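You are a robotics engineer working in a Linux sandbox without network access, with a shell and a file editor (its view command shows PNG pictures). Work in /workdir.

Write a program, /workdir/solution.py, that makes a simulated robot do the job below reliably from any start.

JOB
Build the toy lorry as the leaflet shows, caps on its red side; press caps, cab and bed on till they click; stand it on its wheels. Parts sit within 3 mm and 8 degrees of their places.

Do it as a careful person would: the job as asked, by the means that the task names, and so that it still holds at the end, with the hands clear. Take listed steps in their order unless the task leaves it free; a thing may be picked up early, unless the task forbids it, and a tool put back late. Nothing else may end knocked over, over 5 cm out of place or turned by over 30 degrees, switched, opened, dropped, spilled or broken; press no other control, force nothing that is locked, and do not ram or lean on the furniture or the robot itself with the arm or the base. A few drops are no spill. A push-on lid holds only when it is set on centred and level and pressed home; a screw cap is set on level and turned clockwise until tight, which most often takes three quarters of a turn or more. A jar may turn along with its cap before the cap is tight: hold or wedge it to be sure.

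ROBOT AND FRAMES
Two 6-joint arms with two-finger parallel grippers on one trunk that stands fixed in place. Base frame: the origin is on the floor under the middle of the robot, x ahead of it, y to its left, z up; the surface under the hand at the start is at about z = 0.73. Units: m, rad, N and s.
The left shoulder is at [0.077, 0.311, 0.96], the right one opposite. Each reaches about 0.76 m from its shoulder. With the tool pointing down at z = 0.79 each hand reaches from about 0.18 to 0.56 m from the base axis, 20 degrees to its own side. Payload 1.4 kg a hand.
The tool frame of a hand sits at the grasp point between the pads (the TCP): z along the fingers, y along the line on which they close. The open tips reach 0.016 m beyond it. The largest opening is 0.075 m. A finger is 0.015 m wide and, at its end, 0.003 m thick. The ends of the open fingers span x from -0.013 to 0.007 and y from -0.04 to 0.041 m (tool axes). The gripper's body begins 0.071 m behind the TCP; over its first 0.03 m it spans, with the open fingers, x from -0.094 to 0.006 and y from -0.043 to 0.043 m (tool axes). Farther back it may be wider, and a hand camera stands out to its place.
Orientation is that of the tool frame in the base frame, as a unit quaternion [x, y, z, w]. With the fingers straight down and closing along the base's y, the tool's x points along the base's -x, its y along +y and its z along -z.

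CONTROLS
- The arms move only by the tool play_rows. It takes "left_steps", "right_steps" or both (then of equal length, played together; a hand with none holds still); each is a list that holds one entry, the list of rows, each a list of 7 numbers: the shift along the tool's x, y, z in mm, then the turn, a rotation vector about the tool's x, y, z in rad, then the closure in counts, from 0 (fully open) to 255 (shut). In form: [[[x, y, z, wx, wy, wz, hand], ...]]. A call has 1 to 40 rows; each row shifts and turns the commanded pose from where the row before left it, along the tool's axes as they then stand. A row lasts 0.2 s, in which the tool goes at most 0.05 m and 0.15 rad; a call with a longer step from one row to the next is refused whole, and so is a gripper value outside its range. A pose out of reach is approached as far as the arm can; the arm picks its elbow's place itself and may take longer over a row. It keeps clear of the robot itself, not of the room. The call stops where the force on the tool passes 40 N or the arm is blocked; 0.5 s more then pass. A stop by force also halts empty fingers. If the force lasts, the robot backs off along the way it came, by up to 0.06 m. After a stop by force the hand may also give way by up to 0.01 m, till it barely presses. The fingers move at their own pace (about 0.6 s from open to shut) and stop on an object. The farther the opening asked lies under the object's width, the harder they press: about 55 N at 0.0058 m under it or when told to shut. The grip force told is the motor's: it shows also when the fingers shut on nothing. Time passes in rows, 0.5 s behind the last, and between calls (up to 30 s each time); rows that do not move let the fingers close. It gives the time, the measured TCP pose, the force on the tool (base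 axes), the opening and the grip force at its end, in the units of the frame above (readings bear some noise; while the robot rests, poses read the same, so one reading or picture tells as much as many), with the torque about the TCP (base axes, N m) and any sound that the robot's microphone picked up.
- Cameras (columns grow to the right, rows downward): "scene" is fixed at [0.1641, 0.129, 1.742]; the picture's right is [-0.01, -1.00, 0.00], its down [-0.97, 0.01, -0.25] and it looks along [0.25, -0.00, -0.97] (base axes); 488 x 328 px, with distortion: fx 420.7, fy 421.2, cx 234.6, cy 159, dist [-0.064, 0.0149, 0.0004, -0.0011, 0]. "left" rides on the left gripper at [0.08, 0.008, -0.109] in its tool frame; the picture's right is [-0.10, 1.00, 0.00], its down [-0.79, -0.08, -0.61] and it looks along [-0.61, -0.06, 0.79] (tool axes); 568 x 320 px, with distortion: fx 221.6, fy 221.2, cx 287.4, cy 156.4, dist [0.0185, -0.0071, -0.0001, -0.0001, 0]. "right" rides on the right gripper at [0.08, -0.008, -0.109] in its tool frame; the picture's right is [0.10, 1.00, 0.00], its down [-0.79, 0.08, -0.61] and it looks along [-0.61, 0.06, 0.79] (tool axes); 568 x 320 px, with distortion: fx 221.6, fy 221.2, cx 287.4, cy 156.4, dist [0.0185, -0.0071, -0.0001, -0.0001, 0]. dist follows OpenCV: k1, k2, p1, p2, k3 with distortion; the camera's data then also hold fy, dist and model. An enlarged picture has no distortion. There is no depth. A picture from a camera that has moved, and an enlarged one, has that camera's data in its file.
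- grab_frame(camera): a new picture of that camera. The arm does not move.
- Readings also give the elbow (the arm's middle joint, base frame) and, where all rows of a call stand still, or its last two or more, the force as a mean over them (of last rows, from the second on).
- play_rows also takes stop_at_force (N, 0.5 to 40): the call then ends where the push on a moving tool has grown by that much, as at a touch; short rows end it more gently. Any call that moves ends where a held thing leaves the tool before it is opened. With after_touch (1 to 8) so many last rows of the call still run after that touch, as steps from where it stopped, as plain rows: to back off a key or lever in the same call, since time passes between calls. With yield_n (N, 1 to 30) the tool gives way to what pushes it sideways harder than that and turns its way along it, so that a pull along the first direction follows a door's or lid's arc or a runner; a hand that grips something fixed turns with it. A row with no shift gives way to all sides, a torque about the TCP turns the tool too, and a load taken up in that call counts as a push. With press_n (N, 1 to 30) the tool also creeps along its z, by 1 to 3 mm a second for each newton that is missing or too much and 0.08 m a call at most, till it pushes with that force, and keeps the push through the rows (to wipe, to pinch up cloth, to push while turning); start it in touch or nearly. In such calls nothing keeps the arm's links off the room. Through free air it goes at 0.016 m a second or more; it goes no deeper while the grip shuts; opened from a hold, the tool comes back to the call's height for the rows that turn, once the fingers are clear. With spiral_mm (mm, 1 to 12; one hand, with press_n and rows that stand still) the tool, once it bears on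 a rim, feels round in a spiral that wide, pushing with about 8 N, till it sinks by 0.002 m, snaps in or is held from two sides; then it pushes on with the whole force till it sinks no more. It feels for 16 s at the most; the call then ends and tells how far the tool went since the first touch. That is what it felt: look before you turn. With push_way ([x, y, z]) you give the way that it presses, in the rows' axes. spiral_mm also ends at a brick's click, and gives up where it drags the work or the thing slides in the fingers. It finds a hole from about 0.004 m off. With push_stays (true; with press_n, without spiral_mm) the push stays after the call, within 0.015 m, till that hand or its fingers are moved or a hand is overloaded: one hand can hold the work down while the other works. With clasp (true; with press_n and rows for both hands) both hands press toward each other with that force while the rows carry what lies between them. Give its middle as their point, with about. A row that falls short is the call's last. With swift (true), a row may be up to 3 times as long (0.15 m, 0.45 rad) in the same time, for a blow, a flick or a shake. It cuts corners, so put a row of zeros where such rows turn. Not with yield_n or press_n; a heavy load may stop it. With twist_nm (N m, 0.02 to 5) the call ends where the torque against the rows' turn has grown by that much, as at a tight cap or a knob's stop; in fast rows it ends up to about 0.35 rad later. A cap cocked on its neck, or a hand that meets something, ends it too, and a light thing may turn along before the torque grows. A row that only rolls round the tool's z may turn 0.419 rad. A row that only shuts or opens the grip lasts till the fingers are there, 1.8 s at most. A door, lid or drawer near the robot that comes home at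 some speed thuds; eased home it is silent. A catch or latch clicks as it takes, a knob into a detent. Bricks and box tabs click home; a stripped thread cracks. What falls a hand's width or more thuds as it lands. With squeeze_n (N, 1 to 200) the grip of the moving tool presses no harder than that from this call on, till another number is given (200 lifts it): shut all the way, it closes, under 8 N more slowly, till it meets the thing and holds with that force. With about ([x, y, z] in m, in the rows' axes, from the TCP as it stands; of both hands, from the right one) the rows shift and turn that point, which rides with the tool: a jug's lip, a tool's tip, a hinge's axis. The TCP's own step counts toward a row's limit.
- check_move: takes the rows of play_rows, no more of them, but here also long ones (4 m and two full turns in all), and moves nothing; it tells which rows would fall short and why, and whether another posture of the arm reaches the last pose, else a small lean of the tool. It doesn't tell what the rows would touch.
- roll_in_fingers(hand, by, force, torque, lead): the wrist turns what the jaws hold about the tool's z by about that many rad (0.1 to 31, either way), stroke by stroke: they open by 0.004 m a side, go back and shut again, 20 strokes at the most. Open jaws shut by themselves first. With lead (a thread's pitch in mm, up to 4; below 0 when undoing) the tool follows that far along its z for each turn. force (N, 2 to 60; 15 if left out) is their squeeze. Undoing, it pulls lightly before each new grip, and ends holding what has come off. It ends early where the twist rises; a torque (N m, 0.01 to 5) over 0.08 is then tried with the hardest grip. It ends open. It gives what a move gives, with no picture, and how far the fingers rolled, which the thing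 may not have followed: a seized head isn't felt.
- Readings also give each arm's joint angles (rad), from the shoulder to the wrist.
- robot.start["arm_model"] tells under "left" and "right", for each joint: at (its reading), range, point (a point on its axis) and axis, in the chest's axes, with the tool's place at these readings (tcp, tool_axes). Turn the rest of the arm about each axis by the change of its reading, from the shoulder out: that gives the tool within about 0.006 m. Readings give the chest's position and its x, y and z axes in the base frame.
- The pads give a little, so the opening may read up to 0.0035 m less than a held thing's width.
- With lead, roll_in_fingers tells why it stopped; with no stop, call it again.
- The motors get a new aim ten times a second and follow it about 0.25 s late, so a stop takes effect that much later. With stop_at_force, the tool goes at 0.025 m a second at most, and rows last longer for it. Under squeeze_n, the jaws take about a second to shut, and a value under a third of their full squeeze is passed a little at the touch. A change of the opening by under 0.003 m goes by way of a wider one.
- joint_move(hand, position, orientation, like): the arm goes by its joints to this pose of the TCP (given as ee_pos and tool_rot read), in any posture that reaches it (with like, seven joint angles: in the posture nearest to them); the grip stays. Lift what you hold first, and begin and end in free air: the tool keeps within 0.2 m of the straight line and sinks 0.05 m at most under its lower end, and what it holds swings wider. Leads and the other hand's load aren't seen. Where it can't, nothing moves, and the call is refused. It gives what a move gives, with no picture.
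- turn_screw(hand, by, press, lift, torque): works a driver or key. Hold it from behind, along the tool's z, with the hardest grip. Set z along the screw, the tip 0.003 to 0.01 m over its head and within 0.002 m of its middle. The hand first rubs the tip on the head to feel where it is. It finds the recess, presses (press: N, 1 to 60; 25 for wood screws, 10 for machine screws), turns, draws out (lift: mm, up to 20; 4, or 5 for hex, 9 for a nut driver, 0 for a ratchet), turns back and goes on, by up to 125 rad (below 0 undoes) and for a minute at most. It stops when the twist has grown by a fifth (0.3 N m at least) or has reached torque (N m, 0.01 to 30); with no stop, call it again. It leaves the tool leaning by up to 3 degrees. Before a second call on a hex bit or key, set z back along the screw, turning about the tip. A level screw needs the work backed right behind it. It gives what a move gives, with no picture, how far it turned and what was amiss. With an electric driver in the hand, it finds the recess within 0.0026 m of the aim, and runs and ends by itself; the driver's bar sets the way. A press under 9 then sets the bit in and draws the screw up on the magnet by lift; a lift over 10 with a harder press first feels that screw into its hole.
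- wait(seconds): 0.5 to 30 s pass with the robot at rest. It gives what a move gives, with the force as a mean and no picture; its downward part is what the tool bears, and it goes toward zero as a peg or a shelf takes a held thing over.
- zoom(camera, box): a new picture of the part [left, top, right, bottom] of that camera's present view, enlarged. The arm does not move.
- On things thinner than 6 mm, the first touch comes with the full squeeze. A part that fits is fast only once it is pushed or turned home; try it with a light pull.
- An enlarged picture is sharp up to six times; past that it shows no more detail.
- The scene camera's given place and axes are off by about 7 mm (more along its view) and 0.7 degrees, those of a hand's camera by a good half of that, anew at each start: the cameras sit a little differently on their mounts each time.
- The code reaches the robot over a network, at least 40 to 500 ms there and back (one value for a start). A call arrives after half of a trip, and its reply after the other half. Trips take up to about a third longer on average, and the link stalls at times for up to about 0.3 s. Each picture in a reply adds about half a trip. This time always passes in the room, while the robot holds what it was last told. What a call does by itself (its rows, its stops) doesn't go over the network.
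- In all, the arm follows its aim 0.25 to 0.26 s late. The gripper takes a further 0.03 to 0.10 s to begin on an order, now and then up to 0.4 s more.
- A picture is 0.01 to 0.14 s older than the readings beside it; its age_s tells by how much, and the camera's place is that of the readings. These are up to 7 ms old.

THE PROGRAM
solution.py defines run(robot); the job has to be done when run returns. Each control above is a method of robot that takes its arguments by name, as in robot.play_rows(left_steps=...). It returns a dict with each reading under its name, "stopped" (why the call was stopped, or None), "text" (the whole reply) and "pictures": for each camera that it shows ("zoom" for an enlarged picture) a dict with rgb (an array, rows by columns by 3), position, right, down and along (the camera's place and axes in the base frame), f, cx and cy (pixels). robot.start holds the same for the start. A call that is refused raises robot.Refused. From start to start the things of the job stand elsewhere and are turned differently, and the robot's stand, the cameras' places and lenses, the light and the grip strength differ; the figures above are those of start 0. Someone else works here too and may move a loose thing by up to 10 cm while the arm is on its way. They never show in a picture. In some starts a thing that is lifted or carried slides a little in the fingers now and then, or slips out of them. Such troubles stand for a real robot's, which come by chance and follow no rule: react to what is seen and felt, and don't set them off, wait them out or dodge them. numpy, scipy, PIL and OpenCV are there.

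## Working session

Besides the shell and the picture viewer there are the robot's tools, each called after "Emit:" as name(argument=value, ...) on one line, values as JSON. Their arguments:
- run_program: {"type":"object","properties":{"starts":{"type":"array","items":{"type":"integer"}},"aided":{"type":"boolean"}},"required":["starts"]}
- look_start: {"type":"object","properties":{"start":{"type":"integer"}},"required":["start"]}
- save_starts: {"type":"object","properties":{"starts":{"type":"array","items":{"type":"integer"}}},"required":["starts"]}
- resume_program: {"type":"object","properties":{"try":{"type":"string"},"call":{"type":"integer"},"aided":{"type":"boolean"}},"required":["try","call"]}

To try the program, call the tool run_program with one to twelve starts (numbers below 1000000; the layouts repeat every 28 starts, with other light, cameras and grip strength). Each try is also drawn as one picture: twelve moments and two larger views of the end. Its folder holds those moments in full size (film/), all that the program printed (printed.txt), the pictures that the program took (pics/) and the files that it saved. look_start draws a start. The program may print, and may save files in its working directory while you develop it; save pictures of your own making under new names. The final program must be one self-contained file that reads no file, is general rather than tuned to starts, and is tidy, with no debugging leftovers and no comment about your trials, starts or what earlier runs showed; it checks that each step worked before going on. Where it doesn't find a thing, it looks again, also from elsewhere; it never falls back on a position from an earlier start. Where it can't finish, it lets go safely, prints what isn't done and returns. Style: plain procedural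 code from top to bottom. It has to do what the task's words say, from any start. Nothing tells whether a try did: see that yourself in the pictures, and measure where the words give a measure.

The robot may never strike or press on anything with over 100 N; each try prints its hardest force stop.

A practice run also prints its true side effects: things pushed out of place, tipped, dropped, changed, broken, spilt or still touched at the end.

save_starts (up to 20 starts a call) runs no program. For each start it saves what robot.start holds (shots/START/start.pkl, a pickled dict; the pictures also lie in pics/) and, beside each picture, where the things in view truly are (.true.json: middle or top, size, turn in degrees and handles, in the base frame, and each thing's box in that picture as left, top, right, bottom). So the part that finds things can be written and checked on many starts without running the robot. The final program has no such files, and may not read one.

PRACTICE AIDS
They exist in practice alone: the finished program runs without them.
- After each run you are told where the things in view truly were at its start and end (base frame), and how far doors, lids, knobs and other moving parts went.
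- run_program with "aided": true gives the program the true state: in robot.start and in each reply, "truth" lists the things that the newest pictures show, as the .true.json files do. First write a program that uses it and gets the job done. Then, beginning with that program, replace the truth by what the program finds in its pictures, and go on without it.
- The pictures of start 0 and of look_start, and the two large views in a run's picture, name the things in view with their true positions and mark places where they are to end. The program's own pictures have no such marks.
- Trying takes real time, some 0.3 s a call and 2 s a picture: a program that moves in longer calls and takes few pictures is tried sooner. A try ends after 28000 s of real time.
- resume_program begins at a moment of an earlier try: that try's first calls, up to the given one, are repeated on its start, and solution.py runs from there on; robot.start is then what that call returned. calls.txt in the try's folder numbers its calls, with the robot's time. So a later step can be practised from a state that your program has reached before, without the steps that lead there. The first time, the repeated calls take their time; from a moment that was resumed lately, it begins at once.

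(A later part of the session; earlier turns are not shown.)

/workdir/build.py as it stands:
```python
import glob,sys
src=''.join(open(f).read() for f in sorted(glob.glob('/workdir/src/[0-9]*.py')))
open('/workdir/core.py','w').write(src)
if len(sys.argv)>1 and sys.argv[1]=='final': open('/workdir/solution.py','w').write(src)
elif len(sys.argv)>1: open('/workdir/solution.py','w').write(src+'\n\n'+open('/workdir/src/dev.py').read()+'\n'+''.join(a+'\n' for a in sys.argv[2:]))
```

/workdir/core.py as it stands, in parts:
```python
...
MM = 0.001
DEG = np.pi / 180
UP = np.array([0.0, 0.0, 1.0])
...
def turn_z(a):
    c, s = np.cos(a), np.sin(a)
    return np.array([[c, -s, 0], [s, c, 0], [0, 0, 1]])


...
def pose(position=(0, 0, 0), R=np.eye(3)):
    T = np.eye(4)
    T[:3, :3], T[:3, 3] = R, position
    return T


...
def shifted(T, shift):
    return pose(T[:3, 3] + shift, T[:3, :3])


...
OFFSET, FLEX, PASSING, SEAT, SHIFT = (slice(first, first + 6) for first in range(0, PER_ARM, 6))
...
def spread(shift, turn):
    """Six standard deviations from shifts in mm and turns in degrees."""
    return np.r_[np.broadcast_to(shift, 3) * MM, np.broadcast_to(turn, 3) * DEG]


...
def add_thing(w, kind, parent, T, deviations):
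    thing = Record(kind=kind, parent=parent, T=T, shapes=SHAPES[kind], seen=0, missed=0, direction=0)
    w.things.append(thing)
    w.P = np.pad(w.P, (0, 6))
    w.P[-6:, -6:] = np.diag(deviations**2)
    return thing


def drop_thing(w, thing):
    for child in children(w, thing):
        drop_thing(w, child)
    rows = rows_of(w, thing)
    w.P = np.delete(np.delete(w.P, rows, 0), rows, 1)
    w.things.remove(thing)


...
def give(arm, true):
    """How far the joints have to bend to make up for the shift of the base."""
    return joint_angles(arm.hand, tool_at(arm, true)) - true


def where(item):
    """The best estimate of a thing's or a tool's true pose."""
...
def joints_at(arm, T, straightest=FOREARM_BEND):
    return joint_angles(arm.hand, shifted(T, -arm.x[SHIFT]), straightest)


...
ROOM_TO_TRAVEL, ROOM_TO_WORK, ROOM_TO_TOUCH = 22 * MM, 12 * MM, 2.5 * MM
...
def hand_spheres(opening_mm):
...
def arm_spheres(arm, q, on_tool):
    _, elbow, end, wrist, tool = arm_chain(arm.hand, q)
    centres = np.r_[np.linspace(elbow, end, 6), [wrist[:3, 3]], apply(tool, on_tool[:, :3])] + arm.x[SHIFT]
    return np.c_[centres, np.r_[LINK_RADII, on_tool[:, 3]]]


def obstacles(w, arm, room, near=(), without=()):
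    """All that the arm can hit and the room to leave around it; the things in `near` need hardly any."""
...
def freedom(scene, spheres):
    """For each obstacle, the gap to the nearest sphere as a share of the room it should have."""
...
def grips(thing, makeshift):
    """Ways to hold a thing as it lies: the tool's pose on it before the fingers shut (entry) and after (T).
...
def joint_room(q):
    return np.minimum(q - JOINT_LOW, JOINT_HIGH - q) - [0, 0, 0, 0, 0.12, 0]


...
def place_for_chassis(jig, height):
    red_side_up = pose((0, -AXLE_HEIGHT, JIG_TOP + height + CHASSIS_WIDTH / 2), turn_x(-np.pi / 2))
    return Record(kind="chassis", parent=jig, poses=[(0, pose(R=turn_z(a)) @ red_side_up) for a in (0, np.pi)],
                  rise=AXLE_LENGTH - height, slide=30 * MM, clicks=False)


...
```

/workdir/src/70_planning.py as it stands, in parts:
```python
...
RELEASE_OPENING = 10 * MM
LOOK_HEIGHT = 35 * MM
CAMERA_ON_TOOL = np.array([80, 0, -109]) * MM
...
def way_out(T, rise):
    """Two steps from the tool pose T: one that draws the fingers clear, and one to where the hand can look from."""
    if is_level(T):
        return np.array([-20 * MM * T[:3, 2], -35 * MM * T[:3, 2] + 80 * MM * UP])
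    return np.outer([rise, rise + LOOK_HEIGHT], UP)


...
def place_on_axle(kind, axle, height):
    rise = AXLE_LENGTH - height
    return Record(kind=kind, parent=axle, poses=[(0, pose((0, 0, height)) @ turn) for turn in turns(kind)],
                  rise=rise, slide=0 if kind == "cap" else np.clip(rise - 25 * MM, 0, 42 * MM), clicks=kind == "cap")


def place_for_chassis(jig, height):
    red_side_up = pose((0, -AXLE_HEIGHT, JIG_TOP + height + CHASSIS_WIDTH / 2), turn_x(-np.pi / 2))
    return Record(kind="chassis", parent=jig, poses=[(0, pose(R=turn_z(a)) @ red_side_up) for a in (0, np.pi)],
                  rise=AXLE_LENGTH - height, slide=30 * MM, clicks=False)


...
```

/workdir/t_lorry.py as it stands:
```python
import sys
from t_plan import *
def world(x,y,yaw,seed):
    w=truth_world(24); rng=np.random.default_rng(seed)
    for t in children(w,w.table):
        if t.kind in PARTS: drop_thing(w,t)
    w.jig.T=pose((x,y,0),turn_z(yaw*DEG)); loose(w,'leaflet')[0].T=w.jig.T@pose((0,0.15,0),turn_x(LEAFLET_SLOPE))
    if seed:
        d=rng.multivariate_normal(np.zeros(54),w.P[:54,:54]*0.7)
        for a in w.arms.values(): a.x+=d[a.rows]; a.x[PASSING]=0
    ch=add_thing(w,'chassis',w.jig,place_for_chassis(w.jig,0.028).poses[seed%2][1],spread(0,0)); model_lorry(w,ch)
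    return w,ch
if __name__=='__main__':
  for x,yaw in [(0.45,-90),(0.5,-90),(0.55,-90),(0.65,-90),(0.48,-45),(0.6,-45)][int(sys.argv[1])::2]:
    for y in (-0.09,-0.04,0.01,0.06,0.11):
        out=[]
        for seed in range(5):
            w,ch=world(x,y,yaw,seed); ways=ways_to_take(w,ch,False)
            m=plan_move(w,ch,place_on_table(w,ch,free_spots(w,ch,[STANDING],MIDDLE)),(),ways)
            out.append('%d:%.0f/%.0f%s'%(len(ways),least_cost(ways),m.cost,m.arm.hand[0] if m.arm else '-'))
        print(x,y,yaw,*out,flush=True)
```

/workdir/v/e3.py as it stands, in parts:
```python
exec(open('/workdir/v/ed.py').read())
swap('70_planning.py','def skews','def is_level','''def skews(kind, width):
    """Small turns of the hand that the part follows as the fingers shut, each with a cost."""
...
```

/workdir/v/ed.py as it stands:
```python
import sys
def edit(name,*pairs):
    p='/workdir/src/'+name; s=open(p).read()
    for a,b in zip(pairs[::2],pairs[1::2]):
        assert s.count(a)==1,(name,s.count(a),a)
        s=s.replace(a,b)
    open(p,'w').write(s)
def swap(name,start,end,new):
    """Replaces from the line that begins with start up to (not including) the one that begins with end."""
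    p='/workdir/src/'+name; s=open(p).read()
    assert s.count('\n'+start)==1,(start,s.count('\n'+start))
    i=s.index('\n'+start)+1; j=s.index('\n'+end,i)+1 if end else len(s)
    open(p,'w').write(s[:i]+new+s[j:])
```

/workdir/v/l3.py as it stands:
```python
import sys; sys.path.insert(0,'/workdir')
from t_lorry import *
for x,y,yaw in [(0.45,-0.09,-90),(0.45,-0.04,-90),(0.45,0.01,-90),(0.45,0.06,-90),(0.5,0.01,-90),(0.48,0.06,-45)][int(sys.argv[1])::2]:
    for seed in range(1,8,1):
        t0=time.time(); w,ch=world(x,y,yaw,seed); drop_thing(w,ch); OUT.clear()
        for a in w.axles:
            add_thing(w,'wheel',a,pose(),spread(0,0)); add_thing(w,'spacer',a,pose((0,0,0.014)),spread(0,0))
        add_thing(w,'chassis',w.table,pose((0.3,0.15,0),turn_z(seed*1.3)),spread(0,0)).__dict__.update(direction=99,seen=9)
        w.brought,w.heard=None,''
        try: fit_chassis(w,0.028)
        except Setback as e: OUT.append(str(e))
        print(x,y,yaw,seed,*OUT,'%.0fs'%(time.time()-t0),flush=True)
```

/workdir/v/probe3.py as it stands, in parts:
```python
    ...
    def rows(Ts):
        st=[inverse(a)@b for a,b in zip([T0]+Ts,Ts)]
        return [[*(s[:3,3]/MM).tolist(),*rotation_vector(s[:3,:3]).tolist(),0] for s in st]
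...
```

```bash
cd /workdir && cat > v/l4.py <<'EOF'
import sys; sys.path.insert(0,'/workdir')
from t_lorry import *
np.set_printoptions(precision=1)
w,ch=world(0.45,-0.04,-90,3); drop_thing(w,ch)
for a in w.arms.values(): print(a.hand,a.x[OFFSET]/DEG,a.x[SHIFT]/MM)
for a in w.axles:
    add_thing(w,'wheel',a,pose(),spread(0,0)); add_thing(w,'spacer',a,pose((0,0,0.014)),spread(0,0))
ch=add_thing(w,'chassis',w.table,pose((0.3,0.15,0),turn_z(3*1.3)),spread(0,0))
pl=place_for_chassis(w.jig,0.028); rows=[]
for arm in w.arms.values():
    sc=obstacles(w,arm,ROOM_TO_WORK,[w.jig],[ch])
    for g in grips(ch,False):
        for c,T in pl.poses:
            for h in (0.03,0.06,0.084):
                G=shifted(where(w.jig)@T@g.T,h*UP); q=joints_at(arm,G)
                r1,r2=joint_room(q-arm.x[OFFSET]),joint_room(q+give(arm,q))
                fr=freedom(sc,arm_spheres(arm,q,hand_spheres(54)))
                rows.append((h,-min(r1.min(),r2.min()),arm.hand,g.cost,q/DEG,r1/DEG,r2/DEG,fr.min()))
for h in (0.03,0.06,0.084):
    for r in sorted([r for r in rows if r[0]==h],key=lambda r:r[1])[:4]: print(*r)
EOF
python3 v/l4.py
```

```text
left [0.3 1.2 2.  4.8 0.4 1.2] [33.3 -0.8 13. ]
right [-0.1  3.3 -0.6  6.2 -0.8  0.9] [26.5 -0.5 17.3]
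0.03 -0.09082022644375642 left 0.0 [-65.5  72.   95.8 -77.7 -75.5  90. ] [82.1 47.2 70.8  5.4  5.2 29.2] [86.  46.9 69.4 14.5  9.2 28. ] 2.0534038861925925
0.03 -0.07756608332995174 left 1.5625 [-66.3  73.4  91.3 -74.7 -76.3  90. ] [81.3 45.8 66.4  8.4  4.4 29.2] [85.1 45.3 64.9 17.5  8.4 28. ] 1.882440612258195
0.03 -0.04328191380607338 left 1.5625 [-64.7  70.8  99.9 -80.7 -74.7  90. ] [82.9 48.4 75.   2.5  6.  29.2] [86.9 48.3 73.7 11.7 10.1 28. ] 2.037765120306237
0.03 -0.02700166532619197 left 1.5625 [-65.9  70.4 101.2 -81.6 -65.9  90. ] [81.6 48.8 75.7  1.5 14.8 29.2] [85.7 48.8 75.2 10.6 18.9 28. ] 2.21297950614272
0.06 -0.09082022644375642 left 0.0 [-65.5  66.2  99.1 -75.3 -75.5  90. ] [82.1 53.  74.2  7.9  5.2 29.2] [86.  52.5 72.5 17.1  9.2 28. ] 3.1323889490037238
0.06 -0.08829125968907192 left 1.5625 [-64.7  64.8 103.3 -78.1 -74.7  90. ] [82.9 54.4 73.7  5.1  6.  29.2] [86.9 54.  75.3 14.4 10.1 28. ] 3.0536795722433685
0.06 -0.07756608332995174 left 1.5625 [-66.3  67.6  94.8 -72.4 -76.3  90. ] [81.3 51.5 69.9 10.8  4.4 29.2] [85.1 50.9 68.  19.9  8.4 28. ] 3.20698436151074
0.06 -0.07271885421890456 left 1.5625 [-65.9  64.4 104.6 -79.  -65.9  90. ] [81.6 54.8 72.4  4.2 14.8 29.2] [85.7 54.6 73.8 13.4 18.9 28. ] 2.2949167587227532
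0.084 -0.1173154987386511 left 1.5625 [-65.9  59.7 106.7 -76.4 -65.9  90. ] [81.6 59.5 70.3  6.7 14.8 29.2] [85.7 59.1 71.9 16.  18.9 28. ] 2.450350059765687
0.084 -0.10489276786079993 left 1.5625 [-64.7  60.2 105.4 -75.6 -74.7  90. ] [82.9 59.  71.6  7.6  6.  29.2] [86.9 58.5 73.5 17.  10.1 28. ] 3.1929224111284387
0.084 -0.09082022644375642 left 0.0 [-65.5  61.6 101.3 -72.9 -75.5  90. ] [82.1 57.6 75.7 10.3  5.2 29.2] [86.  56.9 74.4 19.6  9.2 28. ] 3.2701415255520874
0.084 -0.07756608332995174 left 1.5625 [-66.3  63.2  96.9 -70.1 -76.3  90. ] [81.3 56.  72.  13.   4.4 29.2] [85.1 55.1 69.9 22.3  8.4 28. ] 3.3433534472035347
```

```bash
cd /workdir && cat > v/e4.py <<'EOF'
exec(open('/workdir/v/ed.py').read())
edit('70_planning.py','slide=30 * MM, clicks=False','slide=LONGEST_SLIDE, clicks=False','np.clip(rise - 25 * MM, 0, 42 * MM)','np.clip(rise - 25 * MM, 0, LONGEST_SLIDE)',
'LOOK_HEIGHT = 35 * MM','LOOK_HEIGHT, LONGEST_SLIDE = 35 * MM, 42 * MM',
'[-20 * MM * T[:3, 2], -35 * MM','[-17 * MM * T[:3, 2], -30 * MM')
EOF
python3 v/e4.py; python3 build.py dev; sed -i 's/for seed in range(1,8,1)/for seed in (3,)/' v/l3.py;  export OMP_NUM_THREADS=1; (timeout 570 python3 v/l3.py 0 > v/l0.txt & timeout 570 python3 v/l3.py 1 > v/l1.txt; wait); cat v/l0.txt v/l1.txt
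```

```text
0.45 -0.09 -90 3 cha:L21/l0 0s
0.45 0.01 -90 3 no hand can bring a chassis to its place 7s
0.5 0.01 -90 3 cha:L25/l10 10s
0.45 -0.04 -90 3 cha:L27/l10 9s
0.45 0.06 -90 3 cha>T(0.38,-0.22):R33/l20 cha:R23/l0 9s
0.48 0.06 -45 3 cha>T(0.38,-0.22):R38/l20 cha:R29/l40 17s
```

```bash
cd /workdir && python3 build.py dev && cp core.py v/core_035.py && cp src/dev.py v/dev_035.py
```

```text
(no output)
```

Emit:
run_program(starts=[23,24,15,29,41], aided=true)

```text
start 23: the program ran to its end; ended at 1629 s after 991 calls; force stops 0; side effects: none; picture: runs/035_start23/film.png
truly, at the start (base frame, m): lorry chassis middle [0.489, -0.263, 0.742], turned 3.0 degrees; steel axle middle [0.5, 0.115, 0.799], turned -90.0 degrees; toy wheel middle [0.329, -0.135, 0.737], turned 101.0 degrees; short spacer middle [0.397, 0.455, 0.737], turned -79.0 degrees; toy wheel middle [0.321, 0.226, 0.737], turned 160.0 degrees; short spacer middle [0.226, 0.191, 0.737], turned -114.0 degrees; steel axle middle [0.5, 0.005, 0.799], turned -90.0 degrees; toy wheel middle [0.556, 0.288, 0.737], turned 69.0 degrees; short spacer middle [0.535, 0.113, 0.737], turned 130.0 degrees; toy wheel middle [0.411, 0.178, 0.737], turned 94.0 degrees; short spacer middle [0.579, -0.056, 0.737], turned -19.0 degrees; red cap middle [0.282, -0.205, 0.737], turned -157.0 degrees; red cap middle [0.416, -0.127, 0.737], turned 47.0 degrees; lorry cab middle [0.409, -0.429, 0.755], turned -63.0 degrees; load bed middle [0.302, -0.302, 0.744], turned 81.0 degrees
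truly, at the end (base frame, m): lorry chassis middle [0.436, 0.501, 0.742], turned -172.0 degrees; steel axle middle [0.412, 0.116, 0.746], turned -91.0 degrees; toy wheel middle [0.324, 0.166, 0.757], turned 46.0 degrees; short spacer middle [0.444, -0.063, 0.736], turned 89.0 degrees; toy wheel middle [0.321, 0.226, 0.737], turned 160.0 degrees; short spacer middle [0.438, 0.115, 0.752], turned -105.0 degrees; steel axle middle [0.328, 0.124, 0.746], turned -152.0 degrees; toy wheel middle [0.556, 0.288, 0.737], turned 69.0 degrees; short spacer middle [0.535, 0.113, 0.737], turned 130.0 degrees; toy wheel middle [0.453, 0.115, 0.757], turned 70.0 degrees; short spacer middle [0.325, 0.149, 0.751], turned -79.0 degrees; lorry cab middle [0.409, -0.429, 0.755], turned -63.0 degrees; load bed middle [0.302, -0.302, 0.744], turned 81.0 degrees
Setback: the spacer does not show under the fingers.
Setback: stopped in row 24 (left hand): the arm was blocked; the commanded pose is now the measured one.
Setback: the hand does not get to the chassis.
Setback: the chassis does not go on.
Setback: the spacer is not where it was.
Setback: the spacer does not show under the fingers.
Setback: the spacer is not where it was.
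Setback: stopped in row 37 (left hand): the arm was blocked; the commanded pose is now the measured one.
Setback: the spacer does not show under the fingers.
Setback: the spacer does not show under the fingers.
Setback: stopped in row 14 (left hand): the arm was blocked; the commanded pose is now the measured one.
Setback: the spacer does not show under the fingers.
Not done: put a spacer on axle 1 (layer 4); put a spacer on axle 2 (layer 4); put a wheel on axle 1 (layer 5); put a wheel on axle 2 (layer 5); put a cap on axle 1 (layer 6); put a cap on axle 2 (layer 6); stand the lorry on its wheels; press the cab on; press the bed on.

start 24: the program ran to its end; ended at 1521 s after 1100 calls; force stops 0; side effects: none; picture: runs/035_start24/film.png
truly, at the start (base frame, m): lorry chassis middle [0.345, -0.043, 0.742], turned -102.0 degrees; steel axle middle [0.45, 0.015, 0.799], turned -90.0 degrees; toy wheel middle [0.246, 0.316, 0.737], turned 146.0 degrees; short spacer middle [0.198, -0.168, 0.737], turned 164.0 degrees; toy wheel middle [0.244, -0.022, 0.737], turned -13.0 degrees; short spacer middle [0.521, 0.185, 0.737], turned -78.0 degrees; steel axle middle [0.45, -0.095, 0.799], turned -90.0 degrees; toy wheel middle [0.398, 0.265, 0.737], turned -107.0 degrees; short spacer middle [0.412, 0.151, 0.737], turned 75.0 degrees; toy wheel middle [0.354, 0.103, 0.737], turned 159.0 degrees; short spacer middle [0.429, 0.375, 0.737], turned 41.0 degrees; red cap middle [0.415, -0.175, 0.737], turned -127.0 degrees; red cap middle [0.324, -0.318, 0.737], turned -30.0 degrees; lorry cab middle [0.262, -0.334, 0.755], turned 91.0 degrees; load bed middle [0.549, -0.245, 0.744], turned -108.0 degrees
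truly, at the end (base frame, m): lorry chassis middle [0.298, 0.006, 0.758], turned 90.0 degrees; steel axle middle [0.299, 0.061, 0.755], turned -90.0 degrees; toy wheel middle [0.343, 0.061, 0.756], turned 90.0 degrees; toy wheel middle [0.255, -0.048, 0.756], turned 89.0 degrees; steel axle middle [0.299, -0.049, 0.755], turned -91.0 degrees; toy wheel middle [0.342, -0.05, 0.756], turned -91.0 degrees; short spacer middle [0.269, -0.049, 0.755], turned 90.0 degrees; toy wheel middle [0.255, 0.061, 0.756], turned 90.0 degrees; short spacer middle [0.328, -0.049, 0.755], turned -91.0 degrees; lorry cab middle [0.374, -0.227, 0.76], turned 60.0 degrees; load bed middle [0.549, -0.245, 0.744], turned -108.0 degrees
Setback: stopped in row 9 (left hand): the arm was blocked (hand on something outside); the commanded pose is now the measured one.
Setback: the cab has slipped out of the fingers.
Setback: the cab does not show under the fingers.
Setback: the cab is not where it was.
Setback: the cab does not show under the fingers.
Setback: the cab does not show under the fingers.
Setback: the cab does not show under the fingers.
Setback: the cab does not go on.
Setback: the cab does not show under the fingers.
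Not done: press the cab on; press the bed on.

start 15: the program ran to its end; ended at 808 s after 545 calls; force stops 0; side effects: none; picture: runs/035_start15/film.png
truly, at the start (base frame, m): lorry chassis middle [0.345, 0.061, 0.742], turned 98.0 degrees; steel axle middle [0.6, 0.165, 0.799], turned -90.0 degrees; toy wheel middle [0.513, 0.471, 0.737], turned 42.0 degrees; short spacer middle [0.344, 0.174, 0.737], turned -61.0 degrees; toy wheel middle [0.457, 0.334, 0.737], turned -57.0 degrees; short spacer middle [0.528, 0.299, 0.737], turned 4.0 degrees; steel axle middle [0.6, 0.055, 0.799], turned -90.0 degrees; toy wheel middle [0.415, 0.246, 0.737], turned 107.0 degrees; short spacer middle [0.437, 0.185, 0.737], turned 130.0 degrees; toy wheel middle [0.715, 0.384, 0.737], turned -45.0 degrees; short spacer middle [0.39, 0.35, 0.737], turned 135.0 degrees; red cap middle [0.323, -0.059, 0.737], turned -8.0 degrees; red cap middle [0.602, -0.093, 0.737], turned 55.0 degrees; lorry cab middle [0.549, -0.069, 0.755], turned -99.0 degrees; load bed middle [0.482, 0.079, 0.744], turned 114.0 degrees
truly, at the end (base frame, m): lorry chassis middle [0.413, 0.173, 0.758], turned -180.0 degrees; steel axle middle [0.358, 0.172, 0.755], turned 0.0 degrees; toy wheel middle [0.358, 0.216, 0.756], turned 0.0 degrees; short spacer middle [0.468, 0.202, 0.755], turned 0.0 degrees; toy wheel middle [0.358, 0.129, 0.756], turned 0.0 degrees; short spacer middle [0.358, 0.143, 0.755], turned 0.0 degrees; steel axle middle [0.468, 0.173, 0.755], turned 0.0 degrees; toy wheel middle [0.467, 0.129, 0.756], turned -180.0 degrees; short spacer middle [0.468, 0.143, 0.755], turned 180.0 degrees; toy wheel middle [0.468, 0.216, 0.756], turned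 0.0 degrees; short spacer middle [0.358, 0.202, 0.755], turned -180.0 degrees; red cap middle [0.468, 0.231, 0.756], turned 179.0 degrees; red cap middle [0.358, 0.23, 0.755], turned -3.0 degrees; lorry cab middle [0.36, 0.173, 0.789], turned 180.0 degrees; load bed middle [0.446, 0.173, 0.778], turned 179.0 degrees
Setback: stopped in row 23 (right hand): the arm was blocked; the commanded pose is now the measured one.
Setback: the cap has slipped out of the fingers.
The lorry is built and stands on its wheels.

start 29: the program ran to its end; ended at 954 s after 657 calls; force stops 0; side effects: none; picture: runs/035_start29/film.png
truly, at the start (base frame, m): lorry chassis middle [0.284, -0.062, 0.742], turned -48.0 degrees; steel axle middle [0.45, 0.165, 0.799], turned -90.0 degrees; toy wheel middle [0.323, 0.34, 0.737], turned 83.0 degrees; short spacer middle [0.338, 0.277, 0.737], turned 94.0 degrees; toy wheel middle [0.267, 0.232, 0.737], turned 114.0 degrees; short spacer middle [0.417, 0.281, 0.737], turned 154.0 degrees; steel axle middle [0.45, 0.055, 0.799], turned -90.0 degrees; toy wheel middle [0.394, 0.112, 0.737], turned 17.0 degrees; toy wheel middle [0.487, 0.466, 0.737], turned 55.0 degrees; short spacer middle [0.583, 0.19, 0.737], turned 36.0 degrees; red cap middle [0.28, 0.162, 0.737], turned 40.0 degrees; red cap middle [0.361, -0.299, 0.737], turned -85.0 degrees; lorry cab middle [0.465, -0.188, 0.755], turned -94.0 degrees; load bed middle [0.227, -0.318, 0.744], turned -22.0 degrees; leaflet middle [0.718, 0.143, 0.863], turned -88.0 degrees
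truly, at the end (base frame, m): lorry chassis middle [0.325, -0.024, 0.758], turned -60.0 degrees; steel axle middle [0.352, -0.072, 0.755], turned 120.0 degrees; toy wheel middle [0.259, 0.002, 0.756], turned -60.0 degrees; short spacer middle [0.272, 0.009, 0.755], turned 120.0 degrees; toy wheel middle [0.389, -0.051, 0.756], turned -52.0 degrees; short spacer middle [0.377, -0.057, 0.755], turned -60.0 degrees; steel axle middle [0.297, 0.024, 0.755], turned 120.0 degrees; toy wheel middle [0.336, 0.045, 0.756], turned 120.0 degrees; short spacer middle [0.323, 0.038, 0.755], turned -60.0 degrees; toy wheel middle [0.314, -0.093, 0.756], turned -60.0 degrees; short spacer middle [0.327, -0.086, 0.755], turned -60.0 degrees; red cap middle [0.247, -0.005, 0.755], turned -60.0 degrees; red cap middle [0.302, -0.101, 0.755], turned -61.0 degrees; lorry cab middle [0.351, -0.07, 0.789], turned -60.0 degrees; load bed middle [0.309, 0.005, 0.778], turned 120.0 degrees
Setback: the hand does not get to the spacer.
The lorry is built and stands on its wheels.

start 41: the program ran to its end; ended at 1978 s after 1250 calls; force stops 0; side effects: none; picture: runs/035_start41/film.png
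truly, at the start (base frame, m): lorry chassis middle [0.492, 0.143, 0.742], turned -132.0 degrees; steel axle middle [0.45, -0.035, 0.799], turned -90.0 degrees; toy wheel middle [0.37, 0.238, 0.737], turned -11.0 degrees; short spacer middle [0.623, 0.23, 0.737], turned 90.0 degrees; toy wheel middle [0.304, -0.035, 0.737], turned -104.0 degrees; short spacer middle [0.318, 0.339, 0.737], turned -167.0 degrees; steel axle middle [0.45, -0.145, 0.799], turned -90.0 degrees; toy wheel middle [0.201, 0.007, 0.737], turned -176.0 degrees; short spacer middle [0.285, -0.099, 0.737], turned -148.0 degrees; toy wheel middle [0.361, 0.124, 0.737], turned -132.0 degrees; short spacer middle [0.411, 0.018, 0.737], turned -177.0 degrees; red cap middle [0.367, -0.349, 0.737], turned 73.0 degrees; red cap middle [0.359, -0.13, 0.737], turned 50.0 degrees; lorry cab middle [0.304, -0.233, 0.755], turned -62.0 degrees; load bed middle [0.51, -0.361, 0.744], turned 151.0 degrees; leaflet middle [0.693, -0.036, 0.863], turned -94.0 degrees
truly, at the end (base frame, m): lorry chassis middle [0.459, -0.084, 0.82], turned 86.0 degrees; steel axle middle [0.454, -0.03, 0.799], turned -90.0 degrees; toy wheel middle [0.37, 0.238, 0.737], turned -11.0 degrees; short spacer middle [0.415, -0.195, 0.736], turned 144.0 degrees; toy wheel middle [0.354, -0.096, 0.757], turned -95.0 degrees; short spacer middle [0.435, -0.184, 0.738], turned 76.0 degrees; steel axle middle [0.396, -0.106, 0.765], turned -87.0 degrees; toy wheel middle [0.201, 0.007, 0.737], turned -176.0 degrees; short spacer middle [0.368, -0.099, 0.759], turned -118.0 degrees; toy wheel middle [0.451, -0.034, 0.756], turned -162.0 degrees; short spacer middle [0.452, -0.033, 0.77], turned 123.0 degrees; red cap middle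 [0.367, -0.349, 0.737], turned 73.0 degrees; red cap middle [0.359, -0.13, 0.737], turned 50.0 degrees; lorry cab middle [0.304, -0.233, 0.755], turned -62.0 degrees; load bed middle [0.51, -0.361, 0.744], turned 151.0 degrees; leaflet middle [0.693, -0.036, 0.863], turned -94.0 degrees
Setback: the spacer is not where it was.
Setback: the spacer is not where it was.
Setback: no spacer is to be seen.
Setback: the spacer is not where it was.
Setback: the spacer is not where it was.
```

```bash
cd /workdir && for s in 23 24 15 41; do echo == $s; grep -n "STEP\|SETBACK\|STOPPED\|UNEXP\|HEARD\|SURVEY" runs/035_start$s/log.txt | cut -c1-260 | head -24; done
```

```text
== 23
1:   3     3 STEP 0 g cpu 0
4:  57    81 SURVEY whe17(329,-136) cab14(408,-432) bed12(302,-305) jig29(500,60) whe22(410,179) whe13(320,227) cha20(490,-265) whe15(555,288) lea0(635,45 up[0. 1. 0.]) cap14(416,-128) cap7(281,-207) spa15(580,-56) spa7(397,456) spa8(225,191) spa3(535,113)
5:  57    81 STEP 1 bring_near cpu 18
8:  60   105 UNEXPECTED view
13:  64   109 SETBACK the spacer does not show under the fingers
15:  67   114 STEP 2 fit_on_axle wheel 0 0.0 cpu 43
18:  69   132 STOPPED stopped in row 24 (left hand): the arm was blocked; the commanded pose is now the measured one
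19:  69   132 SETBACK stopped in row 24 (left hand): the arm was blocked; the commanded pose is now the measured one
40:  99   174 STEP 3 fit_on_axle wheel 1 0.0 cpu 56
61: 133   221 STEP 4 fit_on_axle spacer 0 0.014 cpu 64
82: 164   263 STEP 5 fit_on_axle spacer 1 0.014 cpu 71
104: 205   317 STEP 6 fit_chassis 0.028 cpu 76
154: 330   587 SETBACK the hand does not get to the chassis
168: 355   628 UNEXPECTED view
206: 419   706 SETBACK the chassis does not go on
237: 541   928 UNEXPECTED view
238: 542   928 UNEXPECTED view
239: 543   928 UNEXPECTED view
240: 544   928 UNEXPECTED view
241: 545   928 UNEXPECTED view
242: 546   928 UNEXPECTED view
243: 547   928 UNEXPECTED view
244: 548   928 UNEXPECTED view
245: 549   928 UNEXPECTED view
== 24
1:   3     3 STEP 0 g cpu 0
3:  45    59 SURVEY whe14(242,-22) cab9(260,-335) bed19(547,-246) cha25(344,-43) jig23(449,-41) whe14(397,265) whe21(354,103) whe9(245,317) lea0(625,-11 up[0. 1. 0.]) cap8(414,-176) cap6(322,-320) spa6(428,376) spa9(411,151) spa7(520,185) spa5(196,-169) spa1(7
4:  45    59 STEP 1 bring_near cpu 16
5:  45    59 STEP 2 fit_on_axle wheel 0 0.0 cpu 24
26:  78   120 STEP 3 fit_on_axle wheel 1 0.0 cpu 35
47: 111   164 STEP 4 fit_on_axle spacer 0 0.014 cpu 44
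68: 145   206 STEP 5 fit_on_axle spacer 1 0.014 cpu 51
89: 176   248 STEP 6 fit_chassis 0.028 cpu 58
126: 277   433 UNEXPECTED view
127: 278   433 UNEXPECTED view
128: 279   433 UNEXPECTED view
129: 280   433 UNEXPECTED view
130: 281   433 UNEXPECTED view
131: 282   433 UNEXPECTED view
132: 283   433 UNEXPECTED view
133: 284   433 UNEXPECTED view
134: 297   460 UNEXPECTED view
135: 298   460 UNEXPECTED view
136: 299   460 UNEXPECTED view
137: 300   460 UNEXPECTED view
138: 301   460 UNEXPECTED view
139: 302   460 UNEXPECTED view
140: 303   460 UNEXPECTED view
141: 304   460 UNEXPECTED view
== 15
1:   3     3 STEP 0 g cpu 0
6:  40    59 SURVEY cab17(550,-67) bed20(483,80) jig18(601,112) whe12(457,336) whe14(415,248) cha18(345,62) whe9(512,474) lea0(696,97 up[0. 1. 0.]) cap5(604,-91) cap7(324,-58) spa5(389,352) spa6(437,187) spa5(344,175) whe5(715,387) spa5(529,301)
7:  40    59 STEP 1 bring_near cpu 14
8:  40    59 STEP 2 fit_on_axle wheel 0 0.0 cpu 21
29:  72   116 STEP 3 fit_on_axle wheel 1 0.0 cpu 28
50: 106   164 STEP 4 fit_on_axle spacer 0 0.014 cpu 34
71: 141   216 STEP 5 fit_on_axle spacer 1 0.014 cpu 43
93: 180   268 STEP 6 fit_chassis 0.028 cpu 49
114: 210   316 STEP 7 fit_on_axle spacer 0 0.07200000000000001 cpu 55
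135: 241   363 STEP 8 fit_on_axle spacer 1 0.07200000000000001 cpu 61
156: 272   402 STEP 9 fit_on_axle wheel 0 0.08600000000000001 cpu 66
177: 302   440 STEP 10 fit_on_axle wheel 1 0.08600000000000001 cpu 71
198: 332   480 STEP 11 fit_on_axle cap 0 0.1015 cpu 76
215: 357   513 HEARD heard: snap
220: 362   520 STEP 12 fit_on_axle cap 1 0.1015 cpu 82
235: 379   554 STOPPED stopped in row 23 (right hand): the arm was blocked; the commanded pose is now the measured one
236: 379   554 SETBACK stopped in row 23 (right hand): the arm was blocked; the commanded pose is now the measured one
238: 380   556 STOPPED stopped in row 5 (right hand): the held thing left the tool; the commanded pose is now the measured one
239: 380   556 SETBACK the cap has slipped out of the fingers
258: 413   601 HEARD heard: snap
263: 418   608 STEP 13 stand_lorry cpu 93
303: 473   704 STEP 14 fit_on_deck cab cpu 121
322: 501   745 HEARD heard: snap
327: 506   752 STEP 15 fit_on_deck bed cpu 127
== 41
1:   3     3 STEP 0 g cpu 0
2:  36    45 SURVEY whe16(302,-35) cab10(302,-234) jig18(449,-90) whe10(368,240) whe16(360,125) whe10(199,8) bed12(509,-361) cha17(491,143) lea0(593,-30 up[0. 1. 0.]) cap5(358,-130) spa10(410,19) spa5(284,-99) cap4(366,-350) spa5(317,341) spa6(622,231) spa1(71
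3:  36    45 STEP 1 bring_near cpu 13
4:  36    45 STEP 2 fit_on_axle wheel 0 0.0 cpu 22
25:  70   122 STEP 3 fit_on_axle wheel 1 0.0 cpu 34
46: 103   175 STEP 4 fit_on_axle spacer 0 0.014 cpu 45
67: 136   224 STEP 5 fit_on_axle spacer 1 0.014 cpu 53
88: 169   273 STEP 6 fit_chassis 0.028 cpu 60
111: 245   427 UNEXPECTED view
112: 246   427 UNEXPECTED view
113: 247   427 UNEXPECTED view
114: 248   427 UNEXPECTED view
115: 249   427 UNEXPECTED view
116: 250   427 UNEXPECTED view
117: 251   427 UNEXPECTED view
118: 252   427 UNEXPECTED view
119: 253   427 UNEXPECTED view
120: 254   427 UNEXPECTED view
121: 255   427 UNEXPECTED view
122: 256   427 UNEXPECTED view
123: 257   427 UNEXPECTED view
124: 258   427 UNEXPECTED view
125: 259   427 UNEXPECTED view
126: 260   427 UNEXPECTED view
```

View /workdir/runs/035_start41/film.png

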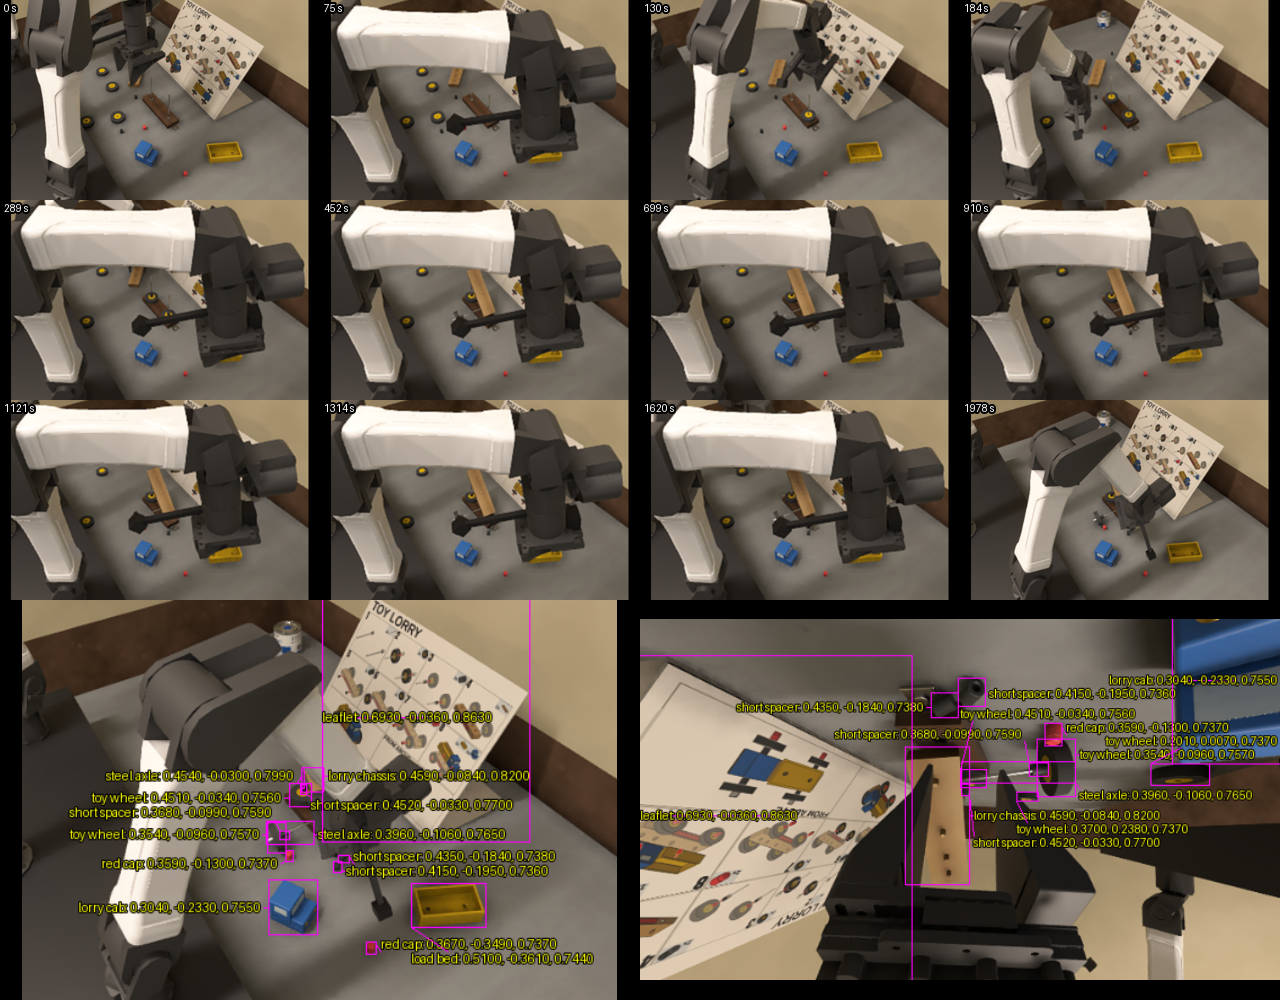

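```bash
cd /workdir && sed -n 88,111p runs/035_start41/log.txt | cut -c1-250; echo; sed -n 89,126p runs/035_start24/log.txt | cut -c1-250; echo; sed -n 104,156p runs/035_start23/log.txt | cut -c1-250
```

```text
 169   273 STEP 6 fit_chassis 0.028 cpu 60
 169   273 MOVE cost 22.6 ('chassis', 'jig') cpu 0
 169   273 PICK chassis left [490.5 144.  730. ] up [-0.  0.  1.] dir 105.0 gripcost 0.0 w44
 173   283  at lean 0 q [-14.  52.  68.  58.   4. -61.] | whe+0.97/1.2 cha+1.00/0.6 spa+1.00/0.5
 174   283  check True tool z 79 | cha+1.00/0.7
 176   287  check True tool z 44 | cha+1.00/0.8
 178   289  check True tool z 26 | cha+1.00/0.9
 180   292  settled 2 [1.1 0.3 1.9]
 181   292  check True tool z 19 | cha+1.00/0.7
 181   292  settled 0 [ 1.  -0.3  1.9]
 184   296  held 43.6 [-1.2 -0.  -2.3] [-0.   0.1 -0.1] (1.0, 0.63, 0.61)
 184   296 PUT chassis on jig
 186   305  at lean 90 q [-64.  57.  96. -65. -61.  92.] | whe+0.93/0.8 cha+0.83/0.2 axl+0.90/0.1 axl+0.89/0.8 spa+0.71/0.3 spa+0.83/0.2
 189   309  in h106 miss [ 0.3  1.2 -5.2]  err[0.6 0.6 0.2] tilt90/0 | whe+0.92/1.3 whe+0.98/0.8 cha+0.85/0.2 axl+0.94/0.2 axl+0.89/0.6 spa+0.85/0.1 spa+0.69/0.1
 191   312  in h95 miss [1.2 0.6 2.1]  err[-0.3  1.3 -0.1] tilt90/0 | whe+0.94/0.6 jig+1.00/1.1 whe+0.98/0.8 cha+0.87/0.2 axl+0.95/0.2 axl+0.91/0.7 spa+0.87/0.3 spa+0.86/0.4
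 193   315  in h89 miss [ 1.   1.2 -0.1]  err[-0.1  0.8  0.1] tilt90/0 | whe+0.98/0.7 jig+1.00/1.2 whe+0.99/0.4 cha+0.87/0.2 axl+0.90/0.3 axl+0.92/0.7 spa+0.90/0.2 spa+0.93/0.1
 197   320  settled 4 [-2.1  0.7 -2.7]
 198   322  height 72.8 of 84.0 side [-1.3  0.5] turn [ 0.2 -0.1  0.1] F [-1.5  1.9  0.4]
 199   323  height 68.5 of 84.0 side [0.8 0.7] turn [-0.3 -0.1  0.1] F [ 0.4  0.7 -0.8]
 201   327  push 0 F [-0.1  0.2  0.3] at 
 216   364  look_for chassis False [ 0. -9. 68.] whe-0.18/3.1 jig+0.89/2.6 whe+0.93/0.7 cha-0.02/1.1 axl-0.00/0.2 axl-0.32/1.6
 227   391  look_for chassis False [ 0. -9. 68.] whe-0.22/2.8 jig+0.93/2.2 whe+0.93/0.4 cha-0.25/5.1 axl-0.00/0.1 axl-0.19/0.8
 243   427 NOTICED spacer [ 376.3 -103.    -0.1] [ 0. -0.  1.] 1 (1.0, 0.01, 1.0)
 245   427 UNEXPECTED view

 176   248 STEP 6 fit_chassis 0.028 cpu 58
 176   248 MOVE cost 31.7 ('chassis', 'table') cpu 12
 176   248 PICK chassis left [344.8 -43.1 730. ] up [-0.  0.  1.] dir 36.0 gripcost 0.0 w44
 179   266  at lean 20 q [-49.  40.  90.  37.  16.  49.] | whe+0.98/1.6 cab+0.86/0.5 bed+0.92/1.3 cha+1.00/0.8 axl+0.82/0.3 cap+1.00/0.7 cap+0.83/0.3 spa+1.00/0.2
 180   266  check True tool z 79 | cha+1.00/0.8 cap+1.00/0.6
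 182   269  check True tool z 47 | whe+1.00/0.5 cha+1.00/1.1
 184   271  check True tool z 24 | cha+1.00/0.9
 185   272  settled 1 [-1.2 -0.1 -1.3]
 186   272  check True tool z 23 | cha+1.00/0.6
 186   272  settled 0 [-0.4  1.3 -1.7]
 189   276  held 43.4 [0.4 0.  0.6] [0.1 0.3 0. ] (0.99, 1.21, 0.58)
 189   276 PUT chassis on table
 191   278  at lean 20 q [-40.  29. 111.  35.  21.  76.] | whe+1.00/0.6 cha+0.95/0.8 jig+1.00/0.2 whe+0.98/1.2 axl+0.68/0.1 cap+1.00/1.0 spa+1.00/0.3 spa+0.90/0.5
 194   281  in h32 miss [-0.3 -0.1 -0.2]  | cha+0.97/0.7 jig+1.00/1.0 cap+1.00/0.7 spa+1.00/0.5
 196   283  in h10 miss [ 1.8 -0.9  2.4]  | cha+1.00/0.4
 198   286  push 0 F [-0.8  1.3  0.8] at 
 200   290 MOVE cost 20.8 ('chassis', 'jig') cpu 0
 200   290 PICK chassis left [325.  50. 730.] up [0. 0. 1.] dir 36.0 gripcost 0.0 w44
 203   297  at lean 10 q [-31.  29. 112.  38.  11. -93.] | whe+0.93/0.3 cha+1.00/0.3 jig+0.99/0.9 whe+0.95/0.6 whe+1.00/0.5 axl+0.92/0.4 spa+1.00/0.3 spa+0.73/0.2
 204   297  check True tool z 79 | cha+1.00/0.3 jig+1.00/0.7 whe+0.93/0.6 axl+0.95/0.5 spa+0.80/0.4
 206   301  check True tool z 46 | cha+1.00/0.4 jig+1.00/1.0 whe+0.98/0.3 axl+0.97/0.3 spa+0.83/0.2
 208   303  check True tool z 23 | cha+1.00/0.5 whe+0.97/0.4 axl+0.96/0.1 spa+0.96/0.3
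 209   304  settled 1 [ 0.4  0.7 -0.4]
 210   304  check True tool z 21 | cha+1.00/0.6 whe+0.97/1.2 axl+1.00/0.3 spa+0.96/0.4
 210   304  settled 0 [-0.1 -0.5 -0.1]
 213   308  held 43.4 [0.  0.  0.3] [0.  0.3 0.1] (1.0, 0.45, 0.47)
 213   308 PUT chassis on jig
 216   320  at lean 90 q [-62.  55. 100. -66. -71.  88.] | whe+0.94/0.5 cha+0.84/0.3 axl+0.77/0.6 axl+0.78/1.7 spa+0.79/0.2 spa+0.67/0.7
 219   324  in h106 miss [1.5 0.8 1.4]  err[0.8 0.3 0.6] tilt90/0 | whe+0.96/1.3 cha+0.91/0.2 whe+0.96/0.7 axl+0.83/0.6 axl+0.91/1.1 spa+0.81/0.2 spa+0.77/0.3
 221   326  in h95 miss [-0.7  0.6 -2.2]  err[1.  0.6 0.2] tilt90/0 | whe+0.92/0.8 cha+0.89/0.1 whe+0.98/0.4 axl+0.87/0.7 axl+0.89/1.0 spa+0.75/0.1 spa+0.87/0.2
 223   328  in h89 miss [-1.   1.2  0.3]  err[ 1.4 -0.1  0.8] tilt91/0 | whe+0.97/0.4 cha+0.93/0.4 jig+1.00/0.9 whe+0.99/0.3 axl+0.89/0.3 axl+0.88/1.0 spa+0.81/0.5 spa+0.77/0.1
 225   331  settled 2 [-0.1  0.   1.6]
 226   333  height 72.7 of 84.0 side [ 0.7 -0.3] turn [-0.1 -0.4  0.1] F [-1.2  1.3  0.2]
 227   334  height 69.6 of 84.0 side [ 0.  -1.3] turn [0.  0.2 0.1] F [0.8 0.6 0.2]
 229   337  push 0 F [-0.9  0.4 -0.3] at 
 244   380  look_for chassis False [ 0. -9. 68.] whe+0.96/0.9 cha-0.00/0.3 jig+0.96/3.4 whe+0.96/0.4 axl-0.27/0.9 axl-0.09/1.8
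 253   394  look_for chassis False [ 0. -9. 68.] cha-0.33/3.9 jig+1.00/2.3 whe+0.93/1.2 axl+0.80/0.6 cap+1.00/1.3
 277   433 UNEXPECTED view

 205   317 STEP 6 fit_chassis 0.028 cpu 76
 205   317 MOVE cost 18.8 ('chassis', 'jig') cpu 0
 205   317 PICK chassis right [ 490.8 -265.3  730. ] up [-0.  0.  1.] dir 267.0 gripcost 0.0 w44
 208   323  at lean 0 q [ 5. 50. 71. 55. -1.  4.] | whe+1.00/1.3 cha+1.00/0.7 cap+1.00/0.5
 209   323  check True tool z 84 | cha+1.00/0.7
 211   326  check True tool z 45 | cha+1.00/1.0
 213   328  check True tool z 28 | cha+1.00/1.1
 214   330  settled 1 [-0.2  0.3  0.5]
 215   330  check True tool z 20 | cha+1.00/0.6
 215   330  settled 0 [-0.1  0.8  0.7]
 218   334  held 43.49999999999999 [-0.3  0.  -1.8] [ 0.  -0.  -0.1] (1.0, 1.31, 0.62)
 218   334 PUT chassis on jig
 220   341  at lean 90 q [ 58.  56.  96. -66.  58. -88.] | whe+0.90/0.8 cha+0.78/0.5 axl+0.76/0.3 axl+0.87/1.7 spa-0.64/0.2
 223   345  in h106 miss [-2.7 -1.3 -4.5]  err[0.1 0.  0.7] tilt91/0 | whe+0.89/0.9 cha+0.87/0.3 axl+0.80/0.2 axl+0.93/0.5 spa+0.69/0.2 spa+0.71/0.2
 225   347  in h95 miss [-1.   0.3 -2.2]  err[ 0.4 -0.6  0.3] tilt90/0 | whe+0.96/0.5 jig+1.00/0.9 whe+0.87/0.6 cha+0.87/0.3 axl+0.84/0.1 axl+0.89/0.7 spa+0.80/0.3 spa+0.81/0.5
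 227   349  in h89 miss [-3.  -4.2 -5.9]  err[ 0.5 -0.1  0.1] tilt91/0 | whe+0.96/0.4 whe+0.91/0.8 cha+0.87/0.2 axl+0.85/0.3 axl+0.91/0.5 spa+0.73/0.3 spa+0.84/0.3
 231   354  settled 4 [-1.3 -2.9 -5.5]
 232   356  height 74.9 of 84.0 side [1.3 2.9] turn [ 0.5 -0.4  0.1] F [-0.9 -1.4  1. ]
 233   357  height 69.1 of 84.0 side [1.1 1.5] turn [ 0.6 -0.1  0. ] F [ 0.3 -0.1  0.4]
 235   362  push 0 F [-5.2 -1.8  3. ] at 
 252   409  look_for chassis False [ 0.  9. 68.] whe-0.17/3.9 jig+1.00/1.7 whe+0.96/0.8 cha-0.00/0.2 axl+1.00/0.8 axl-0.03/0.2 spa+1.00/0.1
 265   446  look_for chassis False [ 0.  9. 68.] whe-0.21/3.4 jig+1.00/0.7 whe+0.94/0.6 cha-0.24/4.0 whe+0.94/1.2 axl+1.00/0.6 axl-0.04/0.1
 286   487 NOTICED chassis [ 615. -124.    0.] [-0.  0.  1.] 1 (0.98, 0.26, 0.81)
 287   487 SEARCHED chassis 1 calls 22 cab19(410,-433) bed16(303,-305) jig65(500,60) whe16(320,226) whe33(555,288) lea0(635,45 up[0. 1. 0.]) cap32(417,-129) cap13(282,-207) spa9(396,455) spa11(535,113) cha3(614,-124)
 287   487 MOVE cost 51.9 ('chassis', 'table') cpu 30
 287   487 PICK chassis right [ 614.3 -123.5  730. ] up [-0.  0.  1.] dir 15.0 gripcost 16.0 w44
 291   530  at lean 12 q [ 10.  65.  42.  60.   7. 104.] | cab+0.59/0.2 cha+1.00/1.7
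 292   530  check True tool z 85 | cha+1.00/1.0
 294   534  check True tool z 51 | cha+1.00/1.3
 296   536  check True tool z 29 | cha+1.00/0.6
 298   538  settled 2 [-0.7  0.3  1. ]
 299   538  check True tool z 22 | cha+1.00/0.7
 299   538  settled 0 [ 0.6 -0.7  1.5]
 302   542 SLID chassis [-3.3 -0.3  2.8 -0.2 -0.6 -1.3] 0.87/3.8 -> 0.88/1.7
 302   542  held 44.8 [-5.1 -0.1  0.2] [-0.3  0.4 -1.4] (0.88, 1.72, 0.28)
 302   542 PUT chassis on table
 304   548  at lean 5 q [ 39.  39.  93.  45.   6. 103.] | whe-0.26/4.7 bed+0.98/1.5 jig+0.76/0.9 whe+0.91/0.2 axl-0.09/0.9 cap+1.00/1.0 cap+1.00/1.1 spa-0.00/0.0 cha+0.82/0.8
 307   552  in h32 miss [-1.9  0.7 -0. ]  | whe-0.16/4.6 jig-0.62/1.0 cap+1.00/0.3 spa-0.00/0.0 cha+0.77/1.1
 309   554  in h10 miss [-1.1 -0.2 -1.8]  | whe-0.12/0.8 cha+0.88/0.3
 311   558  push 0 F [-1.8 -0.8  0.5] at 
 313   562 MOVE cost 18.8 ('chassis', 'jig') cpu 1
 313   562 PICK chassis right [350.  25. 730.] up [0. 0. 1.] dir 15.0 gripcost 0.0 w44
 316   570  at lean 0 q [ 55.  47.  77.  53.  -0. -62.] | jig+1.00/0.5 whe+0.93/1.0 whe+1.00/0.6 axl+0.83/0.5 spa+1.00/0.4 spa+0.82/0.4 cha+0.65/1.5
 317   570  check False tool z 81 | cha-0.53/1.0
 319   574 SHOVED chassis [-2.2 -1.   2.1] 0.55/1.1 -> 0.88/2.1
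 319   574  check True tool z 51 | cha+0.87/2.1
 321   577  check True tool z 27 | cha+0.89/1.7
 325   582  settled 4 [-3.5 -4.5 -3.9]
 326   582  check True tool z 25 | cha+0.87/1.1
 330   587  settled 4 [-4.3 -3.6 -5.2]
 330   587 SETBACK the hand does not get to the chassis
 331   589  push 0 F [-2.  -1.1 -0.3] at 
 333   593 MOVE cost 24.5 ('chassis', 'jig') cpu 1
```

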